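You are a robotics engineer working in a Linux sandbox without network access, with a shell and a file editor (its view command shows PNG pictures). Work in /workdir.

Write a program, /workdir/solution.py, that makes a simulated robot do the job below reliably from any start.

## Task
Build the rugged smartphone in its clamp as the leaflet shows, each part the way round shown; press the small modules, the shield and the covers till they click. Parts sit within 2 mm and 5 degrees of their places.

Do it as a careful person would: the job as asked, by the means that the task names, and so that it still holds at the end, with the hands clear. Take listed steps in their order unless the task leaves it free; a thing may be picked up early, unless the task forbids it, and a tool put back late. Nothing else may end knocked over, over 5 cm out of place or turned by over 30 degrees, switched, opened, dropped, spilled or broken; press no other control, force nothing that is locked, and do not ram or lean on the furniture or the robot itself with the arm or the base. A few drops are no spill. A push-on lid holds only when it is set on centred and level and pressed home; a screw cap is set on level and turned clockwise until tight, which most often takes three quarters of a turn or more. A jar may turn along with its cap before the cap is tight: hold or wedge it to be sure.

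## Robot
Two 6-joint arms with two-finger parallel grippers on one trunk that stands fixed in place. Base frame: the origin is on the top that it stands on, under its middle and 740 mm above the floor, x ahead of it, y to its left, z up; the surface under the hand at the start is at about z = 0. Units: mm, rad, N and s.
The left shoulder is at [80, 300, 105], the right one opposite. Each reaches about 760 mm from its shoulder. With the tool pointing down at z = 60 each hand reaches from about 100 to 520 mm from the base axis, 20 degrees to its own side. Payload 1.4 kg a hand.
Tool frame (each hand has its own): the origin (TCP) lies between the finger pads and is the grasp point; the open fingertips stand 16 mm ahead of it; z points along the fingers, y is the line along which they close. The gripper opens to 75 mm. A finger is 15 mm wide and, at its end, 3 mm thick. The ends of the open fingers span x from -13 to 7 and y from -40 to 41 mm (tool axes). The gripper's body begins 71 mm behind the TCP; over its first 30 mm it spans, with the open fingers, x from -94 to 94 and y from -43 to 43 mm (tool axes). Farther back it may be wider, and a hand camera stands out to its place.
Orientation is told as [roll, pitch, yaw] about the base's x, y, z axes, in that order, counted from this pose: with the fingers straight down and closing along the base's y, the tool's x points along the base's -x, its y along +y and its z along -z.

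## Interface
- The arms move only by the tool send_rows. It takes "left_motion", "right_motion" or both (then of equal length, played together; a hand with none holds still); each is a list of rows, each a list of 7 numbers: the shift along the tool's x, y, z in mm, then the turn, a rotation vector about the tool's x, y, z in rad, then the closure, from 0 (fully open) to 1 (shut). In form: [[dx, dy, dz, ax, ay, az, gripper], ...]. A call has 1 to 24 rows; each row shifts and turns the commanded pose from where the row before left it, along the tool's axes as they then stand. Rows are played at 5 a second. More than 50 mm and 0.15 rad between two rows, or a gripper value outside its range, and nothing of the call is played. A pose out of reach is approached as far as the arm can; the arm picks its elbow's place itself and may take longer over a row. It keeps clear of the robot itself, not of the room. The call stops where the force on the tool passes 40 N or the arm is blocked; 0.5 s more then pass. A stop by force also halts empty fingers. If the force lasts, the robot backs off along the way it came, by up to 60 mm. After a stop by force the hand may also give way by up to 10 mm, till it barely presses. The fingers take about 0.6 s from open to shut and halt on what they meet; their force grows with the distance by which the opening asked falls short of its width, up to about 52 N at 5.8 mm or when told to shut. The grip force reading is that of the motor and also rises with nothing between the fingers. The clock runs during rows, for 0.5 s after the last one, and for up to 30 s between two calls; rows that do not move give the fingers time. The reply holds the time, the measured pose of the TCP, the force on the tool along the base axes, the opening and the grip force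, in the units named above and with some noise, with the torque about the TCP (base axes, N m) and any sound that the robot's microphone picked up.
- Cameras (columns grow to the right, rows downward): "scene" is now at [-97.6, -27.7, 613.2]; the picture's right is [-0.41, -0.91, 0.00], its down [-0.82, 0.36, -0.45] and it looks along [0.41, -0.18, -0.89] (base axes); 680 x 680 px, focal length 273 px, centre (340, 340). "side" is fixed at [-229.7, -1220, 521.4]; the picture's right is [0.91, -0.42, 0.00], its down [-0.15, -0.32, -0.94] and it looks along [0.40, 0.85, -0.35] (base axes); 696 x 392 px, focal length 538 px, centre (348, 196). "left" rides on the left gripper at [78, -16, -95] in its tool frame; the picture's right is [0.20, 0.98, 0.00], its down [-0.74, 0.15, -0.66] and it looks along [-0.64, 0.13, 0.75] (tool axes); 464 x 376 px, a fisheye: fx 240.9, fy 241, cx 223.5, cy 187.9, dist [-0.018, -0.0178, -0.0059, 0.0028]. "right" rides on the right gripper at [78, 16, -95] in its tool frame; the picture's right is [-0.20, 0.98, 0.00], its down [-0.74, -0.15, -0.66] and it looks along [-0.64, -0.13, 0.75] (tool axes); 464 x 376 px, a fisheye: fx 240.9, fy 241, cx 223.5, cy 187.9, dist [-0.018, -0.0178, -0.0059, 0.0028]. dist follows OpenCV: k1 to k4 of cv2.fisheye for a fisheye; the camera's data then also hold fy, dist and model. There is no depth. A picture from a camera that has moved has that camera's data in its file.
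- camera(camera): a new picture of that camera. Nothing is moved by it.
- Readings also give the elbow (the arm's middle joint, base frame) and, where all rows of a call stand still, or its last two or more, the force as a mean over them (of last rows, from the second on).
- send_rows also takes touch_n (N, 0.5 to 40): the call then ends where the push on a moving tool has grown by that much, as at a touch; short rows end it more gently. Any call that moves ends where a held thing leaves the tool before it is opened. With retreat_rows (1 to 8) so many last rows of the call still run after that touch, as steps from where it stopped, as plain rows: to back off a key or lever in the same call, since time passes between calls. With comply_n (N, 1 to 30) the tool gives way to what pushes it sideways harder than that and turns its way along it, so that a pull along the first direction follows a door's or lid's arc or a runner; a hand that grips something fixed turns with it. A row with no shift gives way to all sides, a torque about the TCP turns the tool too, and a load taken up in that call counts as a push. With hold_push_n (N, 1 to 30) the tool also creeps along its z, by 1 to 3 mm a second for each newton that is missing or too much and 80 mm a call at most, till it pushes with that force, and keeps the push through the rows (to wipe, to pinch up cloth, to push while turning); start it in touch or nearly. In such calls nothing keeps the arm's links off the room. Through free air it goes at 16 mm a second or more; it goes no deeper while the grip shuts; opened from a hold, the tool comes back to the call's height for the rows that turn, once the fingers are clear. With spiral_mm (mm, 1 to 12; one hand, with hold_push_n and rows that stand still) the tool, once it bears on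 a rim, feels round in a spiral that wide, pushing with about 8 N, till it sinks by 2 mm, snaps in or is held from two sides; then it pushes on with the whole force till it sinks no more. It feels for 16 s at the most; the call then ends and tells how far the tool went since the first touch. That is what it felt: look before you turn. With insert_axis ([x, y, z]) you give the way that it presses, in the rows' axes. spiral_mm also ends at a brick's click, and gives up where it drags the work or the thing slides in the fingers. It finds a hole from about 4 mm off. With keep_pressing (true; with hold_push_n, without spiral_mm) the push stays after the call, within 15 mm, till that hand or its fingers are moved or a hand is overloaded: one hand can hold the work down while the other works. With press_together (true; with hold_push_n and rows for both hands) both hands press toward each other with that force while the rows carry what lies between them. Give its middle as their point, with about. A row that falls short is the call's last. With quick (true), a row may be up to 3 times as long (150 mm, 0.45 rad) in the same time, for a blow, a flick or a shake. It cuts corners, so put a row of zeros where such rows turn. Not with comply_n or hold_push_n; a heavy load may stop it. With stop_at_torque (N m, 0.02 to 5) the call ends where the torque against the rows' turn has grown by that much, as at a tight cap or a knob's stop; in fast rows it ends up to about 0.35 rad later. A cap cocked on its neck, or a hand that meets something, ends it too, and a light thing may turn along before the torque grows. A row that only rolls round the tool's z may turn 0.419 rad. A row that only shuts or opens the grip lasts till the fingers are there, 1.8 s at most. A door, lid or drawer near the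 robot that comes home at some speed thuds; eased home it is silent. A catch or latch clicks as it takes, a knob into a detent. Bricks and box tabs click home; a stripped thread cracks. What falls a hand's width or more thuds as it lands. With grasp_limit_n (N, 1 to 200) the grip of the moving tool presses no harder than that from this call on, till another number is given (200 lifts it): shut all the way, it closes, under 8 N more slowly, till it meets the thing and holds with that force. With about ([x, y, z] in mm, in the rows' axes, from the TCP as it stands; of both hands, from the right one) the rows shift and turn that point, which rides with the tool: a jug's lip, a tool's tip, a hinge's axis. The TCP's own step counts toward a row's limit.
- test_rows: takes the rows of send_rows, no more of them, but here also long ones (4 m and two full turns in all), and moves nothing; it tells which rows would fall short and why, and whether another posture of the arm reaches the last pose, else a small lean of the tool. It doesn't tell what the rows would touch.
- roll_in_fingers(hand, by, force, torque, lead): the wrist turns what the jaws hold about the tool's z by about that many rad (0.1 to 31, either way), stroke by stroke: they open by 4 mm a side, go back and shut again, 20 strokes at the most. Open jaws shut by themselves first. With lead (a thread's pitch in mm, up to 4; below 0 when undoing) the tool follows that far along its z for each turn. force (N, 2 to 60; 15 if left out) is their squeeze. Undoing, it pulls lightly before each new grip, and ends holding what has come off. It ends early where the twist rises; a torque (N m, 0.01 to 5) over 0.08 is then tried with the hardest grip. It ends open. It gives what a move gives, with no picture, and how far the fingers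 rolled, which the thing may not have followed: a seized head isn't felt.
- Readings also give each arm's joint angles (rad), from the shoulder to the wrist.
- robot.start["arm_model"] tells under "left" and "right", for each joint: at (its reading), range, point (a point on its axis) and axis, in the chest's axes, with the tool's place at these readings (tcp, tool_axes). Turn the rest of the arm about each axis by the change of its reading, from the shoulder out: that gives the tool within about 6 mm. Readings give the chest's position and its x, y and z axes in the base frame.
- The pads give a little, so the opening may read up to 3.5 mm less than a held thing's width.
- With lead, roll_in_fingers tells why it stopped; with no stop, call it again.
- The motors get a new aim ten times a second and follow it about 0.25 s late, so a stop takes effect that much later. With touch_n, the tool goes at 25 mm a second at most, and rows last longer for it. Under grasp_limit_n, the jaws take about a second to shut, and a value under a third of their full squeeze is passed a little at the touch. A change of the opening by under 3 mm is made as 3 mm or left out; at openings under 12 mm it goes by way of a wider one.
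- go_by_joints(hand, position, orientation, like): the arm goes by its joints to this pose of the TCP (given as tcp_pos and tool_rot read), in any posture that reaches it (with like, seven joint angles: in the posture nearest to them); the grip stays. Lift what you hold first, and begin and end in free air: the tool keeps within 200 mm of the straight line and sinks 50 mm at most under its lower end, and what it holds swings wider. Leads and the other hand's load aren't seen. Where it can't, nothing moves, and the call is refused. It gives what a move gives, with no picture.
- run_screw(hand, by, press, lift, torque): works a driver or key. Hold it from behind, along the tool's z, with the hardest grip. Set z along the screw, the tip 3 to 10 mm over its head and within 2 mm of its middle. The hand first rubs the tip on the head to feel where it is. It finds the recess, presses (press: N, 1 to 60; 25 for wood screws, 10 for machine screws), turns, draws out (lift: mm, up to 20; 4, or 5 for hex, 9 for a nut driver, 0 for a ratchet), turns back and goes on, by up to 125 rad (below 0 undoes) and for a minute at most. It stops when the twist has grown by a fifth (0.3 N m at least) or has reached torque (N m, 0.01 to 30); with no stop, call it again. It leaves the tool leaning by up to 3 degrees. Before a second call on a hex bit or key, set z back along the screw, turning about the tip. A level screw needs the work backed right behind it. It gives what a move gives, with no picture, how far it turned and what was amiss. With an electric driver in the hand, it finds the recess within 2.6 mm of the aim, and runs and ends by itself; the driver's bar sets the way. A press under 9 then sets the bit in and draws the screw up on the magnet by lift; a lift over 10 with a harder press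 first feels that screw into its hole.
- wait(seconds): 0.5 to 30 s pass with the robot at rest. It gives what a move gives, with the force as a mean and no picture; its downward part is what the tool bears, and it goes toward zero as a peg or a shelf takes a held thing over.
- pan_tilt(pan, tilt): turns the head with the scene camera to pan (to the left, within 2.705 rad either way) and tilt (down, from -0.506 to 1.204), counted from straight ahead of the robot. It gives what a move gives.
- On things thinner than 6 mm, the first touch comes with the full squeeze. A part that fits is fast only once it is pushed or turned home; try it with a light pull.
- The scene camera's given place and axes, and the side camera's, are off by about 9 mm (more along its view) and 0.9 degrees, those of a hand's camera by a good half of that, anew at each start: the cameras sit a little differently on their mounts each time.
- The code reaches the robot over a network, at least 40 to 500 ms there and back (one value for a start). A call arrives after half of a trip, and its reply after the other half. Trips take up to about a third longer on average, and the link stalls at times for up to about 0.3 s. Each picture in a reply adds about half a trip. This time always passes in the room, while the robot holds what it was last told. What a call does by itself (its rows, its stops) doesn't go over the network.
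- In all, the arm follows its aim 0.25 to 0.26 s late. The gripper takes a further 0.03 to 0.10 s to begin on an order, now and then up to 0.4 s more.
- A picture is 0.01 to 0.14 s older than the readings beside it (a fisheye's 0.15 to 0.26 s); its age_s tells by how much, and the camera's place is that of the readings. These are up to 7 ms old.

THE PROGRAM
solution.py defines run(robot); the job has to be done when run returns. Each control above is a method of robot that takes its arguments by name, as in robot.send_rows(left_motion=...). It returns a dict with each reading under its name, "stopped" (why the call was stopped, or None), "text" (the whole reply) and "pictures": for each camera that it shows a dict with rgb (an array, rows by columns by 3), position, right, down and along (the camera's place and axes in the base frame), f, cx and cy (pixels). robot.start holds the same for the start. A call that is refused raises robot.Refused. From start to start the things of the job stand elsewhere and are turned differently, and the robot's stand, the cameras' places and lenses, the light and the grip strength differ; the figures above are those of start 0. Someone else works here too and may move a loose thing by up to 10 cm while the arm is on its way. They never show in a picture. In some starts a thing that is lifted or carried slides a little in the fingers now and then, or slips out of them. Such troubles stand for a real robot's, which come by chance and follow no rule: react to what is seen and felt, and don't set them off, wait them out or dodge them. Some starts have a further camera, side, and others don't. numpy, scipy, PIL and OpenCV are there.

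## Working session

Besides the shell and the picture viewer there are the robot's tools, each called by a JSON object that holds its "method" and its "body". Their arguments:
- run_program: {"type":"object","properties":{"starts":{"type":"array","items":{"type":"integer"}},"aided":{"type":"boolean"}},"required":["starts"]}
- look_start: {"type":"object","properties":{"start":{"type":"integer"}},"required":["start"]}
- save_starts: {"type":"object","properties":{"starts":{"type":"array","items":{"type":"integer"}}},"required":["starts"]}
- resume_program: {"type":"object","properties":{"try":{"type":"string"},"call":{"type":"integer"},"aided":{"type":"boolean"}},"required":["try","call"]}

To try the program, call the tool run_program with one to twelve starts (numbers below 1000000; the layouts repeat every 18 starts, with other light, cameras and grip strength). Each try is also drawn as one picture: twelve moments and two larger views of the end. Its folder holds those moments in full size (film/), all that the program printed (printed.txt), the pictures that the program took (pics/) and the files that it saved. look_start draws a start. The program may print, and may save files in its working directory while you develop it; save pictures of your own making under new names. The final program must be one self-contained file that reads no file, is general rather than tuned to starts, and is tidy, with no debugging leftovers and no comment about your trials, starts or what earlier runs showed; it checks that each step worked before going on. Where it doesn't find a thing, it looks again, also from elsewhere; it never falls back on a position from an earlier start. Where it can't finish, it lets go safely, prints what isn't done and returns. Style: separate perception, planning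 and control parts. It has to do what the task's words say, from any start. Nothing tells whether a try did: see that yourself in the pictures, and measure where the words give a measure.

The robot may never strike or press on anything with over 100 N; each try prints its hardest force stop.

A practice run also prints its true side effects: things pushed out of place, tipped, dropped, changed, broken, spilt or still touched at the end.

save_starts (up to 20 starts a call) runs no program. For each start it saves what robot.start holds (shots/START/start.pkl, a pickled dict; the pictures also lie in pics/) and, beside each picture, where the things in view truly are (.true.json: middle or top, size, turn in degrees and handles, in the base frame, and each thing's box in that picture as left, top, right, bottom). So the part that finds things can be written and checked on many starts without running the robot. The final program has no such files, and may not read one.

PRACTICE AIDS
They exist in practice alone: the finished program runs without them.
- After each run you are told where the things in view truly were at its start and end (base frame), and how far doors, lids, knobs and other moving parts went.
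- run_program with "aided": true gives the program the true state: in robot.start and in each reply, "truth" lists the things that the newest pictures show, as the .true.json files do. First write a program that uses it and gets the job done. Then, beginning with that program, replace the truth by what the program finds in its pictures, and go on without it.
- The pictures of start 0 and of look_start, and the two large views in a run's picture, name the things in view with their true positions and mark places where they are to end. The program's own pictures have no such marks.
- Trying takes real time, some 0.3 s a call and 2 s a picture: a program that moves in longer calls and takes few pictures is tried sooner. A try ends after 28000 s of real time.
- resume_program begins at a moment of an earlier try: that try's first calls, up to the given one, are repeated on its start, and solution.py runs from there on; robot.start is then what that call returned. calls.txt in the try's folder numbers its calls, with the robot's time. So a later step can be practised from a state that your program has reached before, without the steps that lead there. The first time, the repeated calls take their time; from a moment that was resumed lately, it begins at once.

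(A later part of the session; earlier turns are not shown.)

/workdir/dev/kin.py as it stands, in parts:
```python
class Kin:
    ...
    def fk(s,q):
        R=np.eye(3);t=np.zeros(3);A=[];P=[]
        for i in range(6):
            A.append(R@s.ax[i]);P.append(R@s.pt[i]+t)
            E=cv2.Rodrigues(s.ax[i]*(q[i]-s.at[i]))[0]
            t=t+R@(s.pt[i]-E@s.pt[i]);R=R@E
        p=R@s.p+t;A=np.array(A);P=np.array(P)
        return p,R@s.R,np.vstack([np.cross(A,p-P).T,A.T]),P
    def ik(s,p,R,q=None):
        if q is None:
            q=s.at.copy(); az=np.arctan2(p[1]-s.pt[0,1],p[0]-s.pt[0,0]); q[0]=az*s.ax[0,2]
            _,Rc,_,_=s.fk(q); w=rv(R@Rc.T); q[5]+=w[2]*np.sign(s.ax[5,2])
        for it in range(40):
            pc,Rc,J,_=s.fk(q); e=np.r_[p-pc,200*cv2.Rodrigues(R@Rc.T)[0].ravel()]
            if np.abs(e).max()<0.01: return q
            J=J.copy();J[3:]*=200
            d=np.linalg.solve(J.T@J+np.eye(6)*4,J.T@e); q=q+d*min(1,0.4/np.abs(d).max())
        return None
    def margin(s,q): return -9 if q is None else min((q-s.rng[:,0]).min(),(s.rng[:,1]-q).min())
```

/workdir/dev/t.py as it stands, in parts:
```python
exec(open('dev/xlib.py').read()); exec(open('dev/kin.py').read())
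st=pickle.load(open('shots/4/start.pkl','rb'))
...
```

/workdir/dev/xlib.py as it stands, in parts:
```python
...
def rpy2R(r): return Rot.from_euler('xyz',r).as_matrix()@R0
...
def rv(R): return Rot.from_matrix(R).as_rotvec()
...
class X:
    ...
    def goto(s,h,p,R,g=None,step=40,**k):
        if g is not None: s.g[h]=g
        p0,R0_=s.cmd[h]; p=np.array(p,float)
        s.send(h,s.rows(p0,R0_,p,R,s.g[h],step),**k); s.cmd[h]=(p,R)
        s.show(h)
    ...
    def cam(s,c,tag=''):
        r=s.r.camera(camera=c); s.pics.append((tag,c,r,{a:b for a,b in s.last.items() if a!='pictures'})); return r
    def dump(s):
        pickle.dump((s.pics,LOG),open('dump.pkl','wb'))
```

View /workdir/dev/v/z0.png

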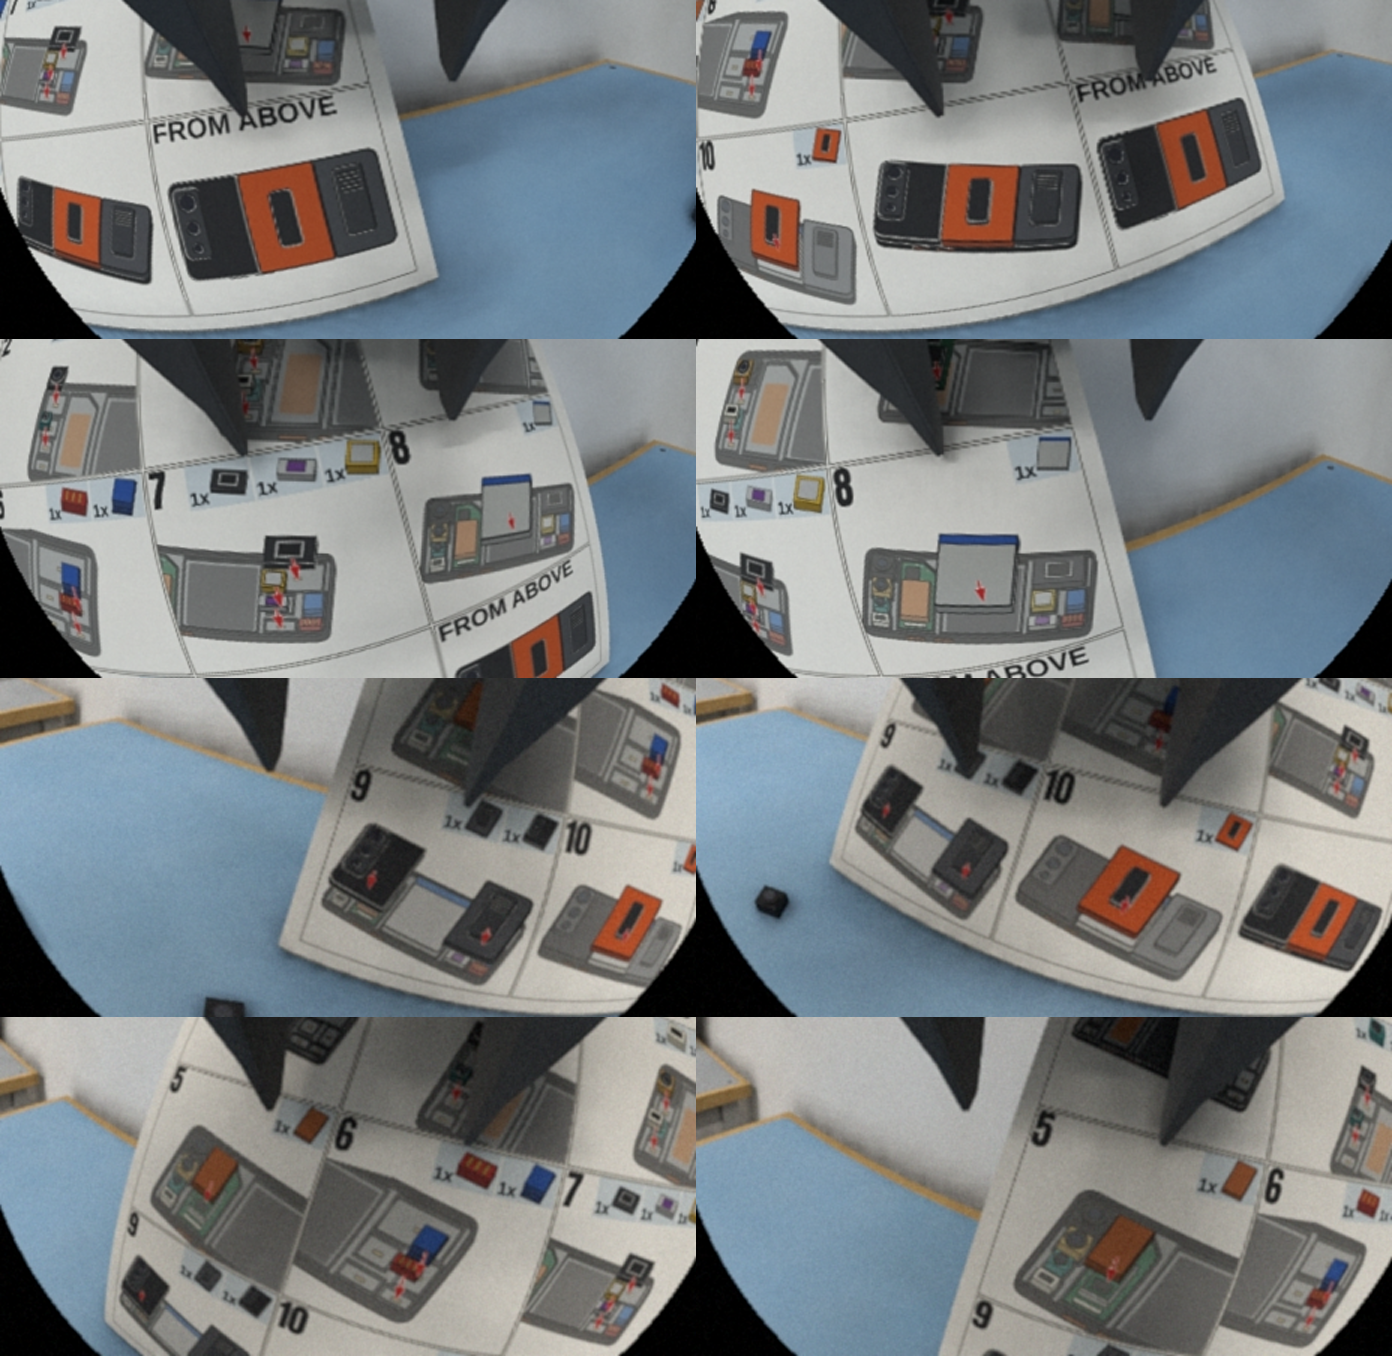

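View /workdir/dev/v/z1.png

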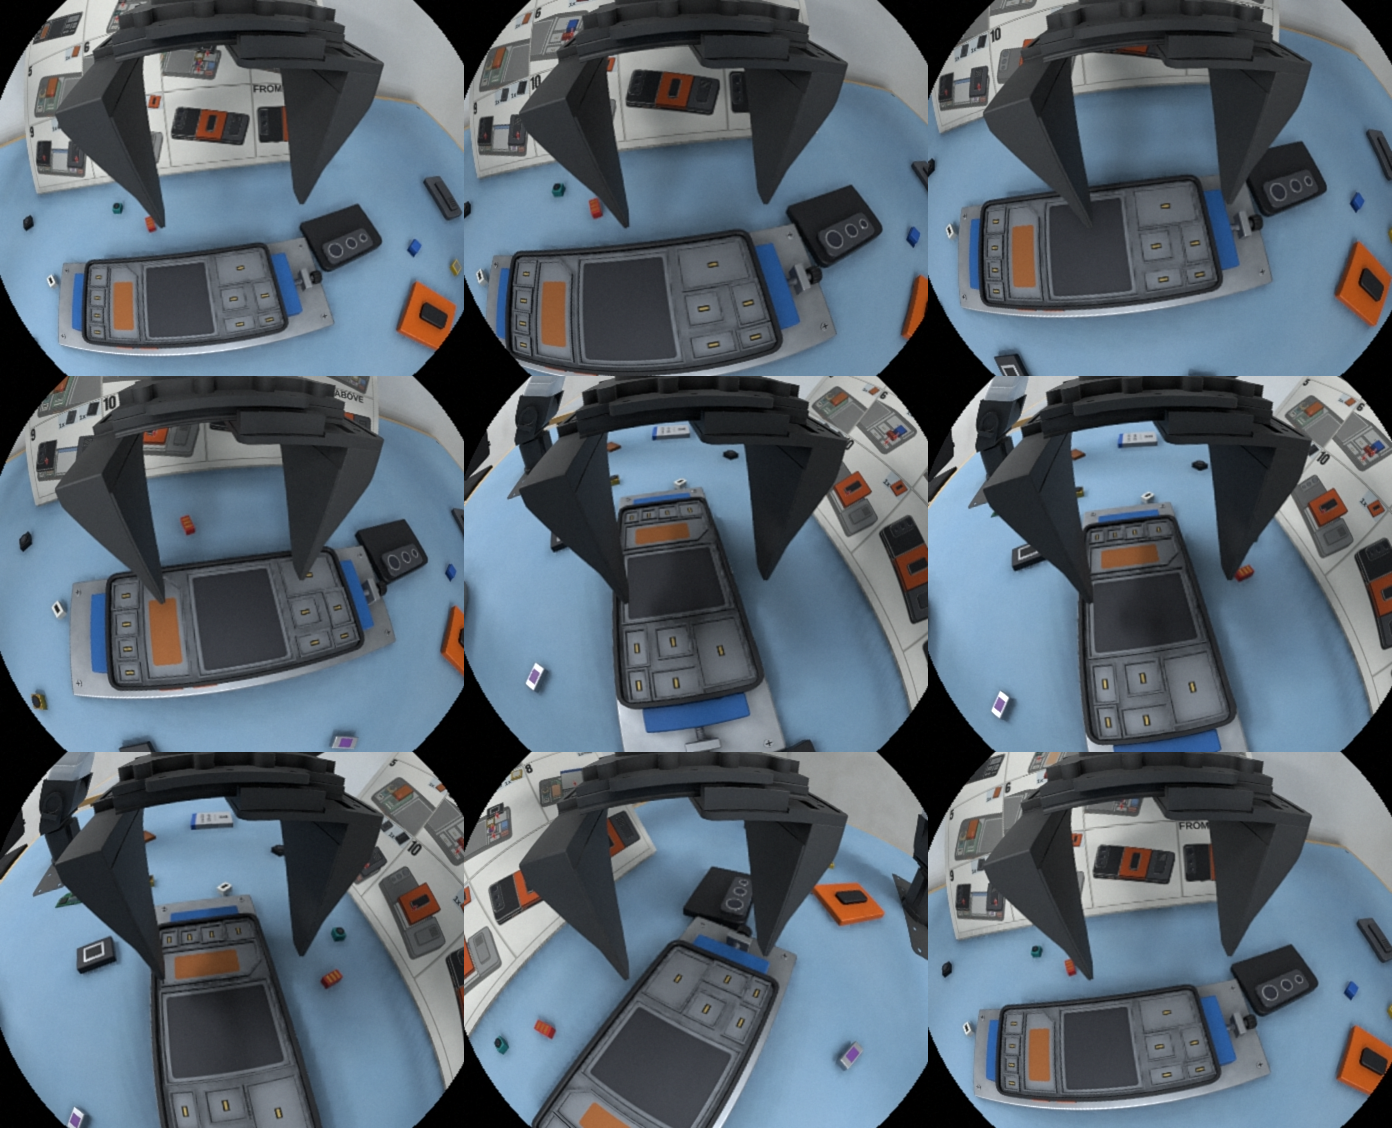

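```bash
cd /workdir; python3 -c "
import pickle,cv2,numpy as np
p,L=pickle.load(open('runs/004_start1/dump.pkl','rb'))
A=[r['pictures'][c]['rgb'][::-1,::-1,::-1] for t,c,r,_ in p if t=='phone']
cv2.imwrite('dev/v/z1.png',np.vstack([cv2.resize(A[1][220:376,20:380],None,fx=4,fy=4,interpolation=cv2.INTER_CUBIC),cv2.resize(A[3][160:330,50:410],None,fx=4,fy=4,interpolation=cv2.INTER_CUBIC)]))
print(p[5][2]['truth']); print(p[5][2]['text'],p[5][2]['taken'])
"
```

```text
[{'name': 'green main board', 'centre': [128.0, 168.0, 4.0], 'size': [24.0, 62.0, 7.0], 'yaw': 86.0, 'tilt': 0, 'foot_top_z': [0.0, 7.0]}, {'name': 'silver battery', 'centre': [303.0, 325.0, 5.0], 'size': [54.0, 64.0, 9.0], 'yaw': 86.0, 'tilt': 0, 'foot_top_z': [0.0, 9.0]}, {'name': 'large black camera', 'centre': [377.0, 208.0, 4.0], 'size': [16.0, 16.0, 9.0], 'yaw': -62.0, 'tilt': 0, 'foot_top_z': [0.0, 9.0]}, {'name': 'gold camera', 'centre': [219.0, 167.0, 4.0], 'size': [13.0, 13.0, 9.0], 'yaw': 7.0, 'tilt': 0, 'foot_top_z': [0.0, 9.0]}, {'name': 'small teal camera', 'centre': [385.0, 63.0, 4.0], 'size': [10.0, 10.0, 9.0], 'yaw': 86.0, 'tilt': 0, 'foot_top_z': [0.0, 9.0]}, {'name': 'white earpiece', 'centre': [298.0, 137.0, 4.0], 'size': [12.0, 9.0, 7.0], 'yaw': 38.0, 'tilt': 0, 'foot_top_z': [0.0, 7.0]}, {'name': 'loudspeaker', 'centre': [179.0, 75.0, 4.0], 'size': [36.0, 24.0, 8.0], 'yaw': 15.0, 'tilt': 0, 'foot_top_z': [0.0, 8.0]}, {'name': 'blue charging module', 'centre': [272.0, -253.0, 4.0], 'size': [13.0, 22.0, 7.0], 'yaw': -155.0, 'tilt': 0, 'foot_top_z': [0.0, 7.0]}, {'name': 'yellow card reader', 'centre': [220.0, -312.0, 3.0], 'size': [16.0, 16.0, 7.0], 'yaw': -167.0, 'tilt': 0, 'foot_top_z': [0.0, 7.0]}, {'name': 'silver buzzer', 'centre': [170.0, -59.0, 3.0], 'size': [20.0, 10.0, 7.0], 'yaw':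 61.0, 'tilt': 0, 'foot_top_z': [0.0, 7.0]}, {'name': 'red headphone jack', 'centre': [359.0, 23.0, 4.0], 'size': [15.0, 8.0, 7.0], 'yaw': 16.0, 'tilt': 0, 'foot_top_z': [0.0, 7.0]}, {'name': 'black camera cover', 'centre': [311.0, -165.0, 7.0], 'size': [56.0, 78.0, 14.0], 'yaw': 8.0, 'tilt': 0, 'foot_top_z': [0.0, 14.0]}, {'name': 'grey speaker cover', 'centre': [324.0, -372.0, 7.0], 'size': [50.0, 78.0, 14.0], 'yaw': 87.0, 'tilt': 0, 'foot_top_z': [0.0, 14.0]}, {'name': 'orange battery door', 'centre': [187.0, -231.0, 7.0], 'size': [58.0, 78.0, 14.0], 'yaw': 131.0, 'tilt': 0, 'foot_top_z': [0.0, 14.0]}, {'name': 'copper shield', 'centre': [199.0, 293.0, 3.0], 'size': [21.0, 35.0, 6.0], 'yaw': 34.0, 'tilt': 0, 'foot_top_z': [0.0, 6.0]}, {'name': 'leaflet', 'centre': [524.0, 0.0, 133.0], 'size': [420.0, 193.0, 265.0], 'yaw': -90.0, 'tilt': 0, 'foot_top_z': [0.0, 265.0]}]
taken 
```

View /workdir/dev/v/z1.png

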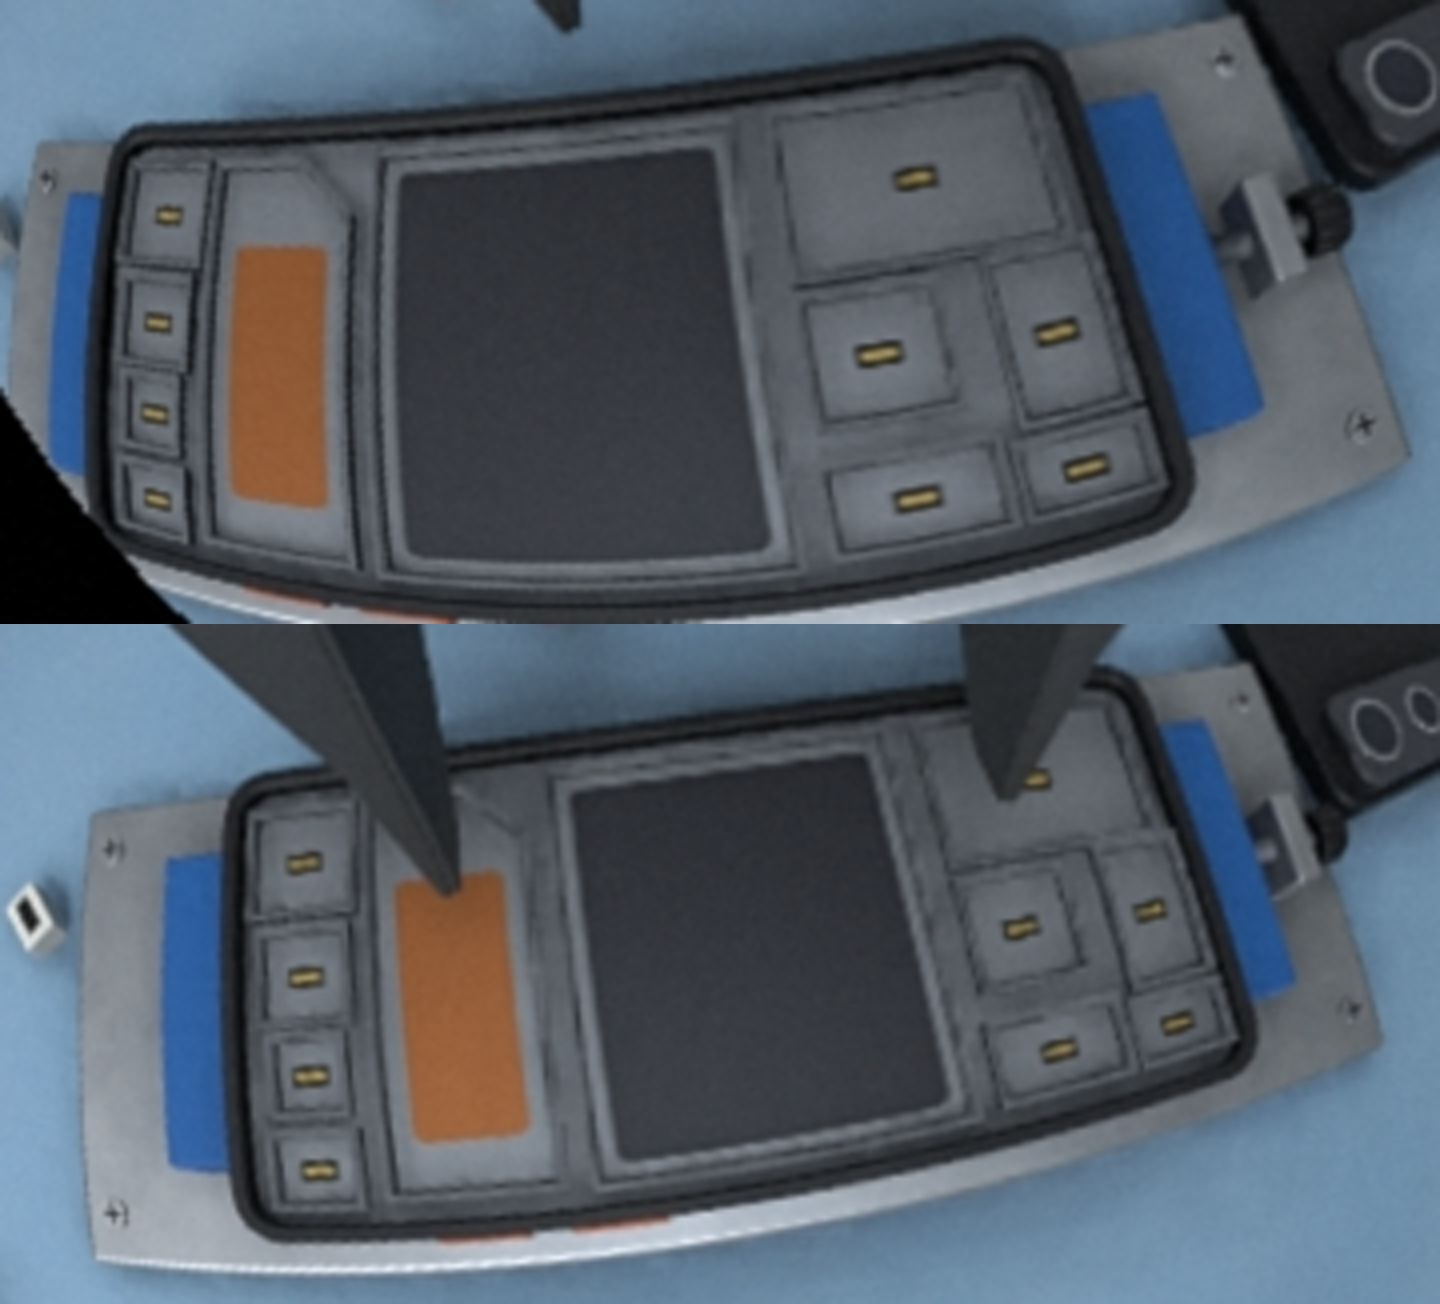

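```bash
cd /workdir; python3 - <<'E'
s=open('dev/kin.py').read()
s=s.replace("""            _,Rc,_,_=s.fk(q); w=rv(R@Rc.T); q[5]+=w[2]*np.sign(s.ax[5,2])""","""            _,Rc,_,_=s.fk(q); w=rv(R@Rc.T); q[5]+=w[2]*np.sign(s.ax[5,2])
            q[3]=1.0""").replace("range(40)","range(60)")
open('dev/kin.py','w').write(s)
E
cat > dev/e3.py <<'E'
def campose(h):
    s=1 if h=='right' else -1
    return np.array([78,16.*s,-95]),Rot.from_matrix(np.array([[-0.2*s,0.98,0],[-0.74,-0.15*s,-0.66],[-0.64,-0.13*s,0.75]]).T).as_matrix()
def run(robot):
    x=X(robot)
    T={t['name']:t for t in robot.start['truth']}
    lf=T.pop('leaflet'); x0=lf['centre'][0]-96; y0=lf['centre'][1]
    for h,sg in (('right',-1),('left',1)):
        k=Kin(robot.start,h); pc,Rc=campose(h)
        def go(p,R,**kw):
            m=k.margin(k.ik(np.array(p,float),R))
            if m<0.03: print('margin',round(m,2)); return False
            x.goto(h,p,R,**kw); return True
        go([330,sg*280,150],rpy2R([0,-0.5,0]))
        if h=='left':
          for sl,ys in ((150,(150,)),(240,(130,50,-30,-110))):
            for y in ys:
                R=rpy2R([0,-0.85,-0.25]); c=np.array([x0+0.59*sl-112,y0+y,0.81*sl+82])
                if go(c-R@pc,R):
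                    x.cam(h,'leaf')
        else:
          for sl,ys in ((150,(-150,)),(240,(-150,-50,30))):
            for y in ys:
                R=rpy2R([0,-0.85,0.25]); c=np.array([x0+0.59*sl-112,y0+y,0.81*sl+82])
                if go(c-R@pc,R):
                    x.cam(h,'leaf')
        go([300,sg*200,160],rpy2R([0,-0.4,0]))
        go([300,sg*250,80],rpy2R([0,0,0]))
        for n,t in sorted(T.items(),key=lambda a:a[1]['centre'][1]):
            c=np.array(t['centre'])
            if c[1]*sg<0: continue
            az=np.arctan2(c[1]-sg*300,c[0]-60)
            for dy,off in ((-1.3,45),(0,50),(0,10),(1.3,45)):
                R=rpy2R([0,0,az+dy]); p=c*[1,1,0]-R[:,0]*off+[0,0,48]
                if p[0]>x0-50 or np.hypot(p[0],p[1])<170 or np.hypot(p[0]-60,p[1]-sg*300)<170: continue
                if go(p,R): x.cam(h,n)
        go([330,sg*280,120],rpy2R([0,0,0]))
    x.dump()
E
cat dev/xlib.py dev/kin.py dev/e3.py > solution.py
```

```text
(no output)
```

{"method": "run_program", "body": {"starts": [1,8], "aided": true}}

```text
start 1: the program ran to its end; ended at 129 s after 94 calls; force stops 0; side effects: none; picture: runs/005_start1/film.png
truly, at the start (base frame, mm): green main board middle [128.0, 168.0, 4.0], turned 86.0 degrees; silver battery middle [303.0, 325.0, 5.0], turned 86.0 degrees; large black camera middle [377.0, 208.0, 4.0], turned -62.0 degrees; gold camera middle [219.0, 167.0, 4.0], turned 7.0 degrees; small teal camera middle [385.0, 63.0, 4.0], turned 86.0 degrees; white earpiece middle [298.0, 137.0, 4.0], turned 38.0 degrees; loudspeaker middle [179.0, 75.0, 4.0], turned 15.0 degrees; blue charging module middle [272.0, -253.0, 4.0], turned -155.0 degrees; yellow card reader middle [220.0, -312.0, 3.0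], turned -167.0 degrees; silver buzzer middle [170.0, -59.0, 3.0], turned 61.0 degrees; red headphone jack middle [359.0, 23.0, 4.0], turned 16.0 degrees; black camera cover middle [311.0, -165.0, 7.0], turned 8.0 degrees; grey speaker cover middle [324.0, -372.0, 7.0], turned 87.0 degrees; orange battery door middle [187.0, -231.0, 7.0], turned 131.0 degrees; copper shield middle [199.0, 293.0, 3.0], turned 34.0 degrees; leaflet middle [524.0, 0.0, 133.0], turned -90.0 degrees
truly, at the end (base frame, mm): green main board middle [128.0, 168.0, 4.0], turned 86.0 degrees; silver battery middle [303.0, 325.0, 5.0], turned 86.0 degrees; large black camera middle [377.0, 208.0, 4.0], turned -62.0 degrees; gold camera middle [219.0, 167.0, 4.0], turned 7.0 degrees; small teal camera middle [385.0, 63.0, 4.0], turned 86.0 degrees; loudspeaker middle [179.0, 75.0, 4.0], turned 15.0 degrees; blue charging module middle [272.0, -253.0, 4.0], turned -155.0 degrees; yellow card reader middle [220.0, -312.0, 3.0], turned -167.0 degrees; silver buzzer middle [170.0, -59.0, 3.0], turned 61.0 degrees; red headphone jack middle [359.0, 23.0, 4.0], turned 16.0 degrees; black camera cover middle [311.0, -165.0, 7.0], turned 8.0 degrees; grey speaker cover middle [324.0, -372.0, 7.0], turned 87.0 degrees; orange battery door middle [187.0, -231.0, 7.0], turned 131.0 degrees; copper shield middle [199.0, 293.0, 3.0], turned 34.0 degrees; leaflet middle [539.0, 0.0, 133.0], turned -90.0 degrees
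-17.   48. ] err [-0.2  0.8  0.2] rerr [ 0.1 -0.4  0.1] F [-4.7, 5.2, -1.3] gap 74.9 0.0 []
left t 76.2 cmd [366.3  16.2  48. ] err [-1.3 -0.2  0.3] rerr [-0.2 -0.2 -0.4] F [1.2, -1.8, 1.7] gap 74.9 0.0 []
left t 79.1 cmd [369.2  20.9  48. ] err [ 0.6  0.8 -2.3] rerr [0.  0.1 0.3] F [4.6, -5.7, 1.4] gap 74.9 0.1 []
left t 81.3 cmd [202.4  30.8  48. ] err [ 0.3 -0.  -1.3] rerr [ 0.2  0.1 -0.4] F [1.6, -1.9, -0.1] gap 74.9 0.1 []
left t 82.2 cmd [183.7  66.2  48. ] err [ 0.4  0.3 -0.9] rerr [-0.1  0.1 -0.2] F [1.7, -2.9, 0.5] gap 74.9 0.1 []
left t 85.0 cmd [223.   84.6  48. ] err [ 0.4 -0.  -1.2] rerr [ 0.1  0.1 -0.4] F [0.8, -1.5, 0.5] gap 74.9 0.1 []
left t 89.3 cmd [283.4  94.4  48. ] err [-0.4 -0.1 -1.3] rerr [-0.1  0.1 -0.2] F [-1.0, 0.9, -1.5] gap 74.9 0.0 []
left t 92.1 cmd [339.3 108.7  48. ] err [-0.9  0.2 -0.1] rerr [-0.3 -0.2 -0.6] F [-3.6, 2.6, -1.1] gap 74.9 0.1 []
left t 93.1 cmd [306.3 131.3  48. ] err [-0.5 -1.3  0.5] rerr [-0.1  0.1 -0.4] F [1.5, -1.5, 0.6] gap 74.9 0.0 []
left t 96.0 cmd [332.4 166.   48. ] err [-1.3 -0.7 -0.6] rerr [ 0.2 -0.  -0.5] F [1.6, -1.4, 0.2] gap 74.9 0.1 []
left t 101.2 cmd [200.4 126.   48. ] err [ 0.9 -0.6 -0.7] rerr [-0.  -0.2 -0.1] F [1.7, -2.0, 0.5] gap 74.9 0.1 []
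left t 104.1 cmd [257.4 134.9  48. ] err [-0.6  0.1  0.4] rerr [-0.2 -0.2 -0.6] F [-0.7, 1.3, -0.6] gap 74.9 0.1 []
left t 105.1 cmd [226.7 160.6  48. ] err [-1.  -0.4 -0.5] rerr [-0.1 -0.1 -0.5] F [1.4, -2.4, 0.3] gap 74.9 0.1 []
left t 108.2 cmd [256.1 192.5  48. ] err [ 0.3 -0.9 -0.2] rerr [ 0.   0.  -0.7] F [3.9, -0.9, 0.5] gap 74.9 0.1 []
left t 111.8 cmd [150.9 123.6  48. ] err [-0.7  1.6  0.1] rerr [-0.2  0.2 -0.1] F [0.6, 0.3, -1.1] gap 74.9 0.1 []
left t 113.7 cmd [376.5 163.   48. ] err [-0.6 -2.5  2.4] rerr [ 0.1 -0.2 -0.3] F [-5.0, 2.5, -1.6] gap 74.9 0.1 []
left t 116.9 cmd [248.9 290.5  48. ] err [ 1.2 -0.6 -1.4] rerr [ 0.1  0.1 -0.6] F [0.9, -0.8, 0.9] gap 74.9 0.1 []
left t 119.6 cmd [319.4 283.1  48. ] err [ 0.1  1.2 -1.5] rerr [ 0.1 -0.2  0.1] F [-3.6, 0.8, -0.9] gap 74.9 0.0 []
left t 122.6 cmd [352.7 330.1  48. ] err [-0.  -1.2  0.1] rerr [-0.1 -0.  -0.7] F [1.1, -0.6, -0.1] gap 74.9 0.2 []
left t 123.4 cmd [312.9 326.   48. ] err [ 1.8 -1.3  0.8] rerr [-0.1 -0.  -0.5] F [3.8, 0.9, 1.2] gap 74.9 0.0 []
left t 126.3 cmd [310.5 369.4  48. ] err [ 2.2 -0.5 -1.1] rerr [-0.1  0.3 -0.4] F [2.2, -0.5, 1.0] gap 74.9 0.0 []
left t 129.3 cmd [330. 280. 120.] err [ 0.7 -0.9 -1.6] rerr [-0.2 -0.2 -0.1] F [-3.8, -0.5, -0.5] gap 74.9 0.0 []

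start 8: the program ran to its end; ended at 171 s after 86 calls; force stops 0; side effects: none; picture: runs/005_start8/film.png
truly, at the start (base frame, mm): green main board middle [135.0, -24.0, 4.0], turned -39.0 degrees; silver battery middle [237.0, 269.0, 5.0], turned 5.0 degrees; large black camera middle [295.0, 190.0, 4.0], turned 169.0 degrees; gold camera middle [429.0, -60.0, 4.0], turned -26.0 degrees; white earpiece middle [114.0, 127.0, 4.0], turned -83.0 degrees; loudspeaker middle [407.0, -425.0, 4.0], turned 147.0 degrees; blue charging module middle [297.0, -320.0, 4.0], turned -149.0 degrees; yellow card reader middle [211.0, -46.0, 3.0], turned -19.0 degrees; silver buzzer middle [385.0, -200.0, 3.0], turned 86.0 degrees; red headphone jack middle [413.0, 65.0, 4.0], turned -22.0 degrees; black camera cover middle [388.0, -283.0, 7.0], turned 146.0 degrees; grey speaker cover middle [272.0, -224.0, 7.0], turned 173.0 degrees; orange battery door middle [223.0, -372.0, 7.0], turned -145.0 degrees; copper shield middle [62.0, 56.0, 3.0], turned 104.0 degrees; leaflet middle [570.0, -47.0, 133.0], turned -89.0 degrees
truly, at the end (base frame, mm): green main board middle [135.0, -24.0, 4.0], turned -39.0 degrees; silver battery middle [237.0, 269.0, 5.0], turned 5.0 degrees; large black camera middle [295.0, 190.0, 4.0], turned 169.0 degrees; gold camera middle [429.0, -60.0, 4.0], turned -26.0 degrees; small teal camera middle [168.0, 344.0, 4.0], turned -126.0 degrees; white earpiece middle [114.0, 127.0, 4.0], turned -83.0 degrees; loudspeaker middle [407.0, -425.0, 4.0], turned 147.0 degrees; blue charging module middle [297.0, -320.0, 4.0], turned -149.0 degrees; yellow card reader middle [211.0, -46.0, 3.0], turned -19.0 degrees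; silver buzzer middle [385.0, -200.0, 3.0], turned 86.0 degrees; red headphone jack middle [413.0, 65.0, 4.0], turned -22.0 degrees; black camera cover middle [388.0, -283.0, 7.0], turned 146.0 degrees; grey speaker cover middle [272.0, -224.0, 7.0], turned 173.0 degrees; orange battery door middle [223.0, -372.0, 7.0], turned -145.0 degrees; copper shield middle [62.0, 56.0, 3.0], turned 104.0 degrees; leaflet middle [583.0, -48.0, 133.0], turned -89.0 degrees
[-0.2  0.4  0. ] F [1.9, 1.7, 0.0] gap 74.9 0.0 []
right t 101.2 cmd [236.6  -3.   48. ] err [ 0.6 -2.3  1.2] rerr [ 0.2  0.  -0.5] F [-3.1, -3.9, -1.7] gap 74.9 0.1 []
right t 103.3 cmd [216.1 -37.4  48. ] err [0.2 0.  0.1] rerr [-0.   0.3 -0.1] F [2.8, 3.3, 0.2] gap 74.9 0.0 []
right t 107.2 cmd [179.9 -13.5  48. ] err [ 1.1 -0.3  0.3] rerr [-0.3  0.1 -0.4] F [1.5, 2.5, 0.1] gap 74.9 0.0 []
right t 112.9 cmd [180.  -23.8  48. ] err [-0.3 -0.9  0.2] rerr [-0.3  0.3  0.4] F [-0.2, 0.8, -0.1] gap 74.9 0.1 []
right t 116.2 cmd [ 330. -280.  120.] err [-1.9 -5.8  0.1] rerr [-0.6 -0.2  0.1] F [-4.2, 1.1, -1.5] gap 74.9 0.1 []
left t 118.2 cmd [330. 280. 150.] err [ 0.3  0.6 -0.5] rerr [-0.   0.2 -0.4] F [3.6, -1.3, 2.6] gap 74.9 0.1 []
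left t 120.8 cmd [573.5  88.1 199.4] err [-1.6  2.9  3.4] rerr [ 0.1 -0.1  0.5] F [-7.5, 4.0, -2.4] gap 74.9 0.1 []
margin -9
margin -9
margin -9
margin -9
left t 124.2 cmd [300. 200. 160.] err [-1.3 -0.3 -1.5] rerr [ 0.1 -0.2 -0.5] F [3.0, -2.4, 1.8] gap 74.9 0.2 []
left t 126.0 cmd [300. 250.  80.] err [-1.7  0.9  0. ] rerr [ 0.  -0.1  0. ] F [-0.8, -0.6, 0.1] gap 74.9 0.1 []
left t 130.1 cmd [399.   22.2  48. ] err [ 0.8 -0.4 -0.2] rerr [-0.2 -0.3  0.4] F [-3.3, 3.6, -0.3] gap 74.9 0.0 []
left t 134.0 cmd [421.3  59.5  48. ] err [ 0.3 -0.4  1. ] rerr [ 0.   0.  -0.3] F [-0.6, 0.7, 1.3] gap 74.9 0.1 []
left t 137.1 cmd [159.  128.4  48. ] err [ 0.6 -2.  -0.3] rerr [ 0.2  0.  -0.2] F [3.1, -1.9, 1.5] gap 74.9 0.0 []
left t 141.8 cmd [287.5 145.6  48. ] err [-1.4  0.7  1. ] rerr [ 0.1 -0.2  0. ] F [0.0, -0.7, 1.1] gap 74.9 0.1 []
left t 145.7 cmd [340.3 168.8  48. ] err [-0.5 -1.1  1. ] rerr [ 0.1 -0.4 -0.5] F [-2.9, 0.2, -0.3] gap 74.9 0.0 []
left t 147.7 cmd [304.1 185.8  48. ] err [2.1 0.2 0.5] rerr [ 0.3  0.3 -0.1] F [4.4, -3.1, -0.9] gap 74.9 0.0 []
left t 151.6 cmd [324.3 224.2  48. ] err [-0.2 -0.7 -1. ] rerr [ 0.3  0.3 -0.5] F [1.0, -0.4, 0.3] gap 74.9 0.1 []
left t 157.3 cmd [241.4 224.2  48. ] err [ 1.4 -0.4  0.2] rerr [-0.1 -0.   0.4] F [1.5, 0.2, 0.8] gap 74.9 0.2 []
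left t 161.3 cmd [286.3 260.4  48. ] err [-1.3  0.   0.2] rerr [ 0.3  0.2 -0.4] F [-1.0, 0.4, -3.3] gap 74.9 0.1 []
left t 163.2 cmd [246.9 267.3  48. ] err [ 1.2  0.  -0.3] rerr [ 0.3 -0.  -0.1] F [3.3, -1.3, 0.7] gap 74.9 0.1 []
left t 167.1 cmd [256.3 309.6  48. ] err [ 0.7 -0.5  1. ] rerr [ 0.3 -0.  -0.3] F [3.2, 1.2, 1.0] gap 74.9 0.2 []
left t 170.8 cmd [330. 280. 120.] err [ 0.1 -0.3  0. ] rerr [ 0.  -0.2  0.1] F [-2.3, 0.9, -1.1] gap 74.9 0.2 []
```

```bash
cd /workdir; cat > dev/t.py <<'E'
import pickle,cv2,numpy as np
p,L=pickle.load(open('runs/005_start1/dump.pkl','rb'))
A=[r['pictures'][c]['rgb'][::-1,::-1,::-1] for t,c,r,_ in p if t=='leaf']
print(len(A))
A=A+[A[0]*0]*8
cv2.imwrite('dev/v/z0.png',np.vstack([np.hstack([cv2.resize(a[130:,20:440],None,fx=1.7,fy=1.7,interpolation=cv2.INTER_CUBIC) for a in A[i*2:i*2+2]]) for i in range(3)]))
E
python3 dev/t.py
```

```text
2
```

View /workdir/dev/v/z0.png

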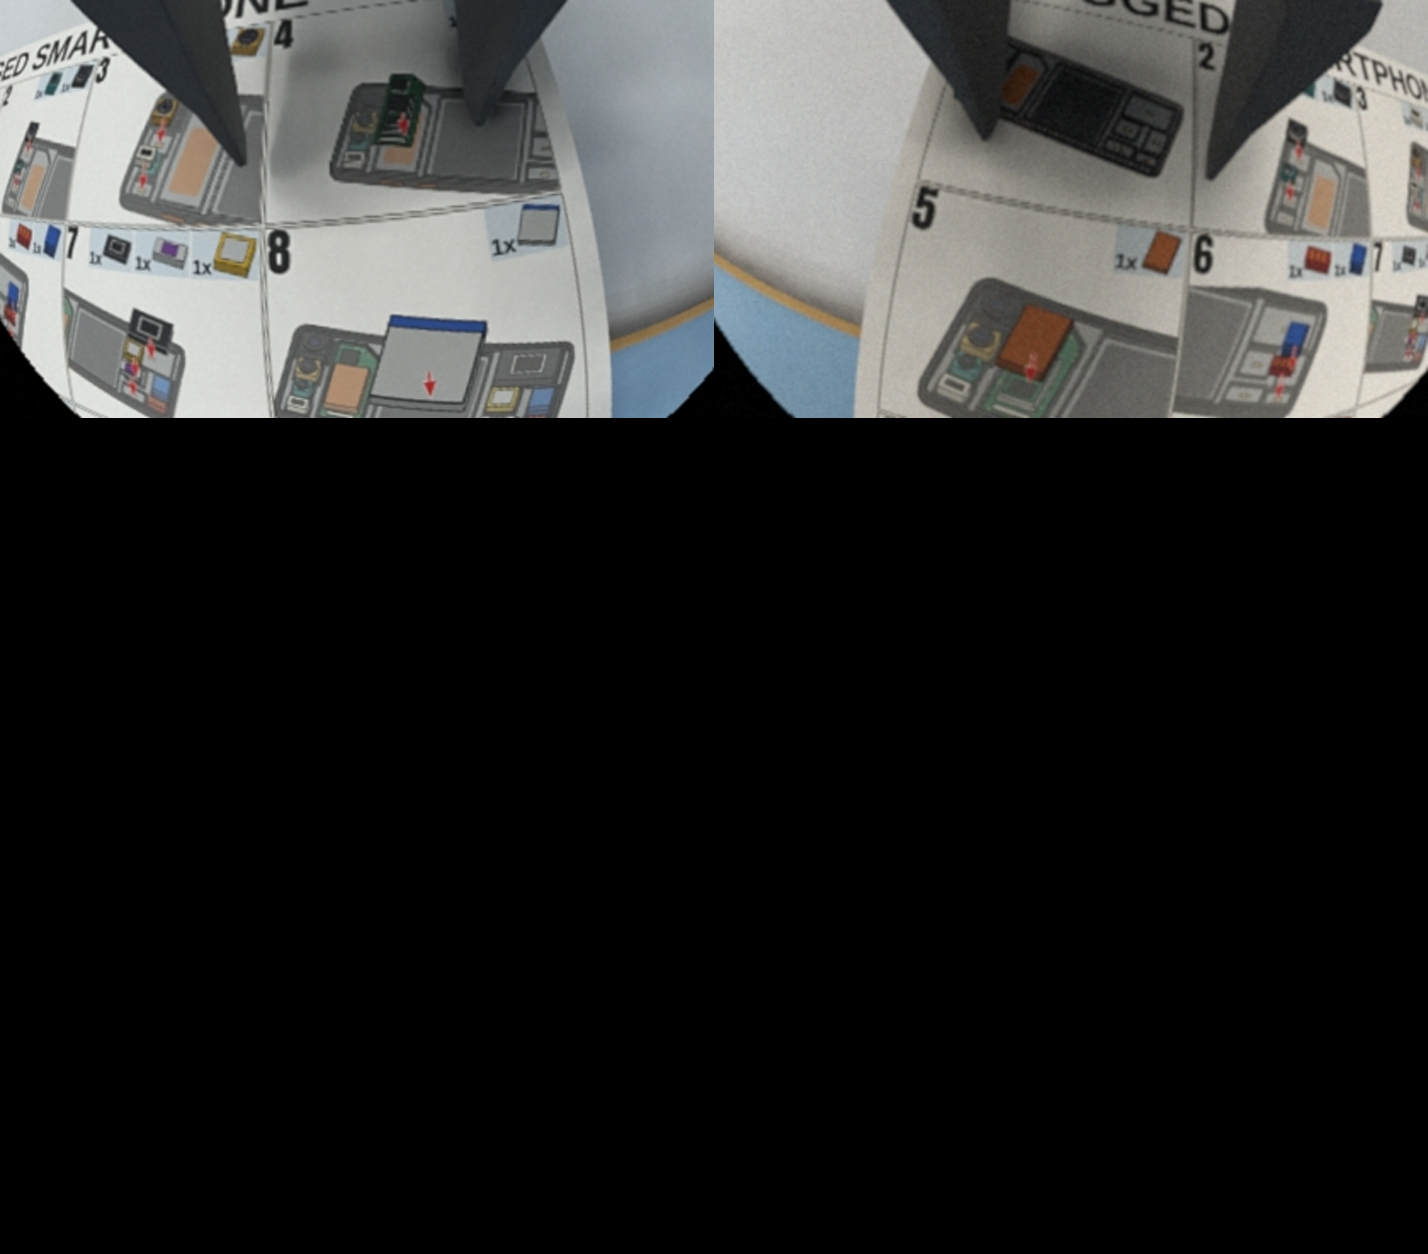

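```bash
cd /workdir; cat > dev/cam0.py <<'E'
import numpy as np,cv2,pickle
def proj_c(P,c):
    if c.get('model')!='fisheye':
        return np.stack([c['cx']+c['f']*P[...,0]/P[...,2],c['cy']+c['f']*P[...,1]/P[...,2]],-1)
    r=np.hypot(P[...,0],P[...,1])+1e-9; th=np.arctan2(r,P[...,2]); k=c['dist']; t2=th*th
    s=th*(1+t2*(k[0]+t2*(k[1]+t2*(k[2]+t2*k[3]))))/r
    return np.stack([c['cx']+c['f']*P[...,0]*s,c['cy']+c['fy']*P[...,1]*s],-1)
def ray_c(uv,c):
    x=(uv[...,0]-c['cx'])/c['f'];y=(uv[...,1]-c['cy'])/c.get('fy',c['f'])
    if c.get('model')!='fisheye':
        d=np.stack([x,y,np.ones_like(x)],-1); return d/np.linalg.norm(d,axis=-1,keepdims=True)
    rd=np.hypot(x,y)+1e-9; th=rd.copy(); k=c['dist']
    for i in range(8):
        t2=th*th; th=rd/(1+t2*(k[0]+t2*(k[1]+t2*(k[2]+t2*k[3]))))
    s=np.sin(th)/rd
    return np.stack([x*s,y*s,np.cos(th)],-1)
def camR(c):
    u,_,v=np.linalg.svd(np.stack([c['right'],c['down'],c['along']],1)); return u@v
def ortho(c,R,p,o,yaw,hw,hh,res,z):
    xs,ys=np.meshgrid(np.arange(-hw,hw,res)+res/2,np.arange(hh,-hh,-res)-res/2)
    ca,sa=np.cos(yaw),np.sin(yaw)
    P=np.stack([o[0]+ca*xs-sa*ys,o[1]+sa*xs+ca*ys,xs*0+z],-1)
    uv=proj_c((P-p)@R,c).astype('f')
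    return cv2.remap(c['rgb'],uv[...,0],uv[...,1],cv2.INTER_CUBIC)
E
cat > dev/t.py <<'E'
exec(open('dev/cam0.py').read())
import collections
D=collections.defaultdict(list)
for run in ('005_start1','005_start8'):
    p,L=pickle.load(open(f'runs/{run}/dump.pkl','rb'))
    for tag,h,r,_ in p:
        T={t['name']:t for t in r['truth']}
        if tag not in T: continue
        t=T[tag]; c=r['pictures'][h]; hw=max(t['size'])/2+14
        D[tag].append(ortho(c,camR(c),c['position'],t['centre'],np.radians(t['yaw']),hw,hw,hw/87.49,t['size'][2])[:175,:175,::-1])
rows=[np.hstack((v+[v[0]*0]*8)[:8]) for k,v in D.items()]
print(list(D))
cv2.imwrite('dev/v/z0.png',np.vstack(rows[:8]));cv2.imwrite('dev/v/z1.png',np.vstack(rows[8:]))
E
python3 dev/t.py
```

```text
['grey speaker cover', 'yellow card reader', 'blue charging module', 'orange battery door', 'black camera cover', 'silver buzzer', 'red headphone jack', 'small teal camera', 'loudspeaker', 'white earpiece', 'gold camera', 'green main board', 'large black camera', 'copper shield', 'silver battery']
```

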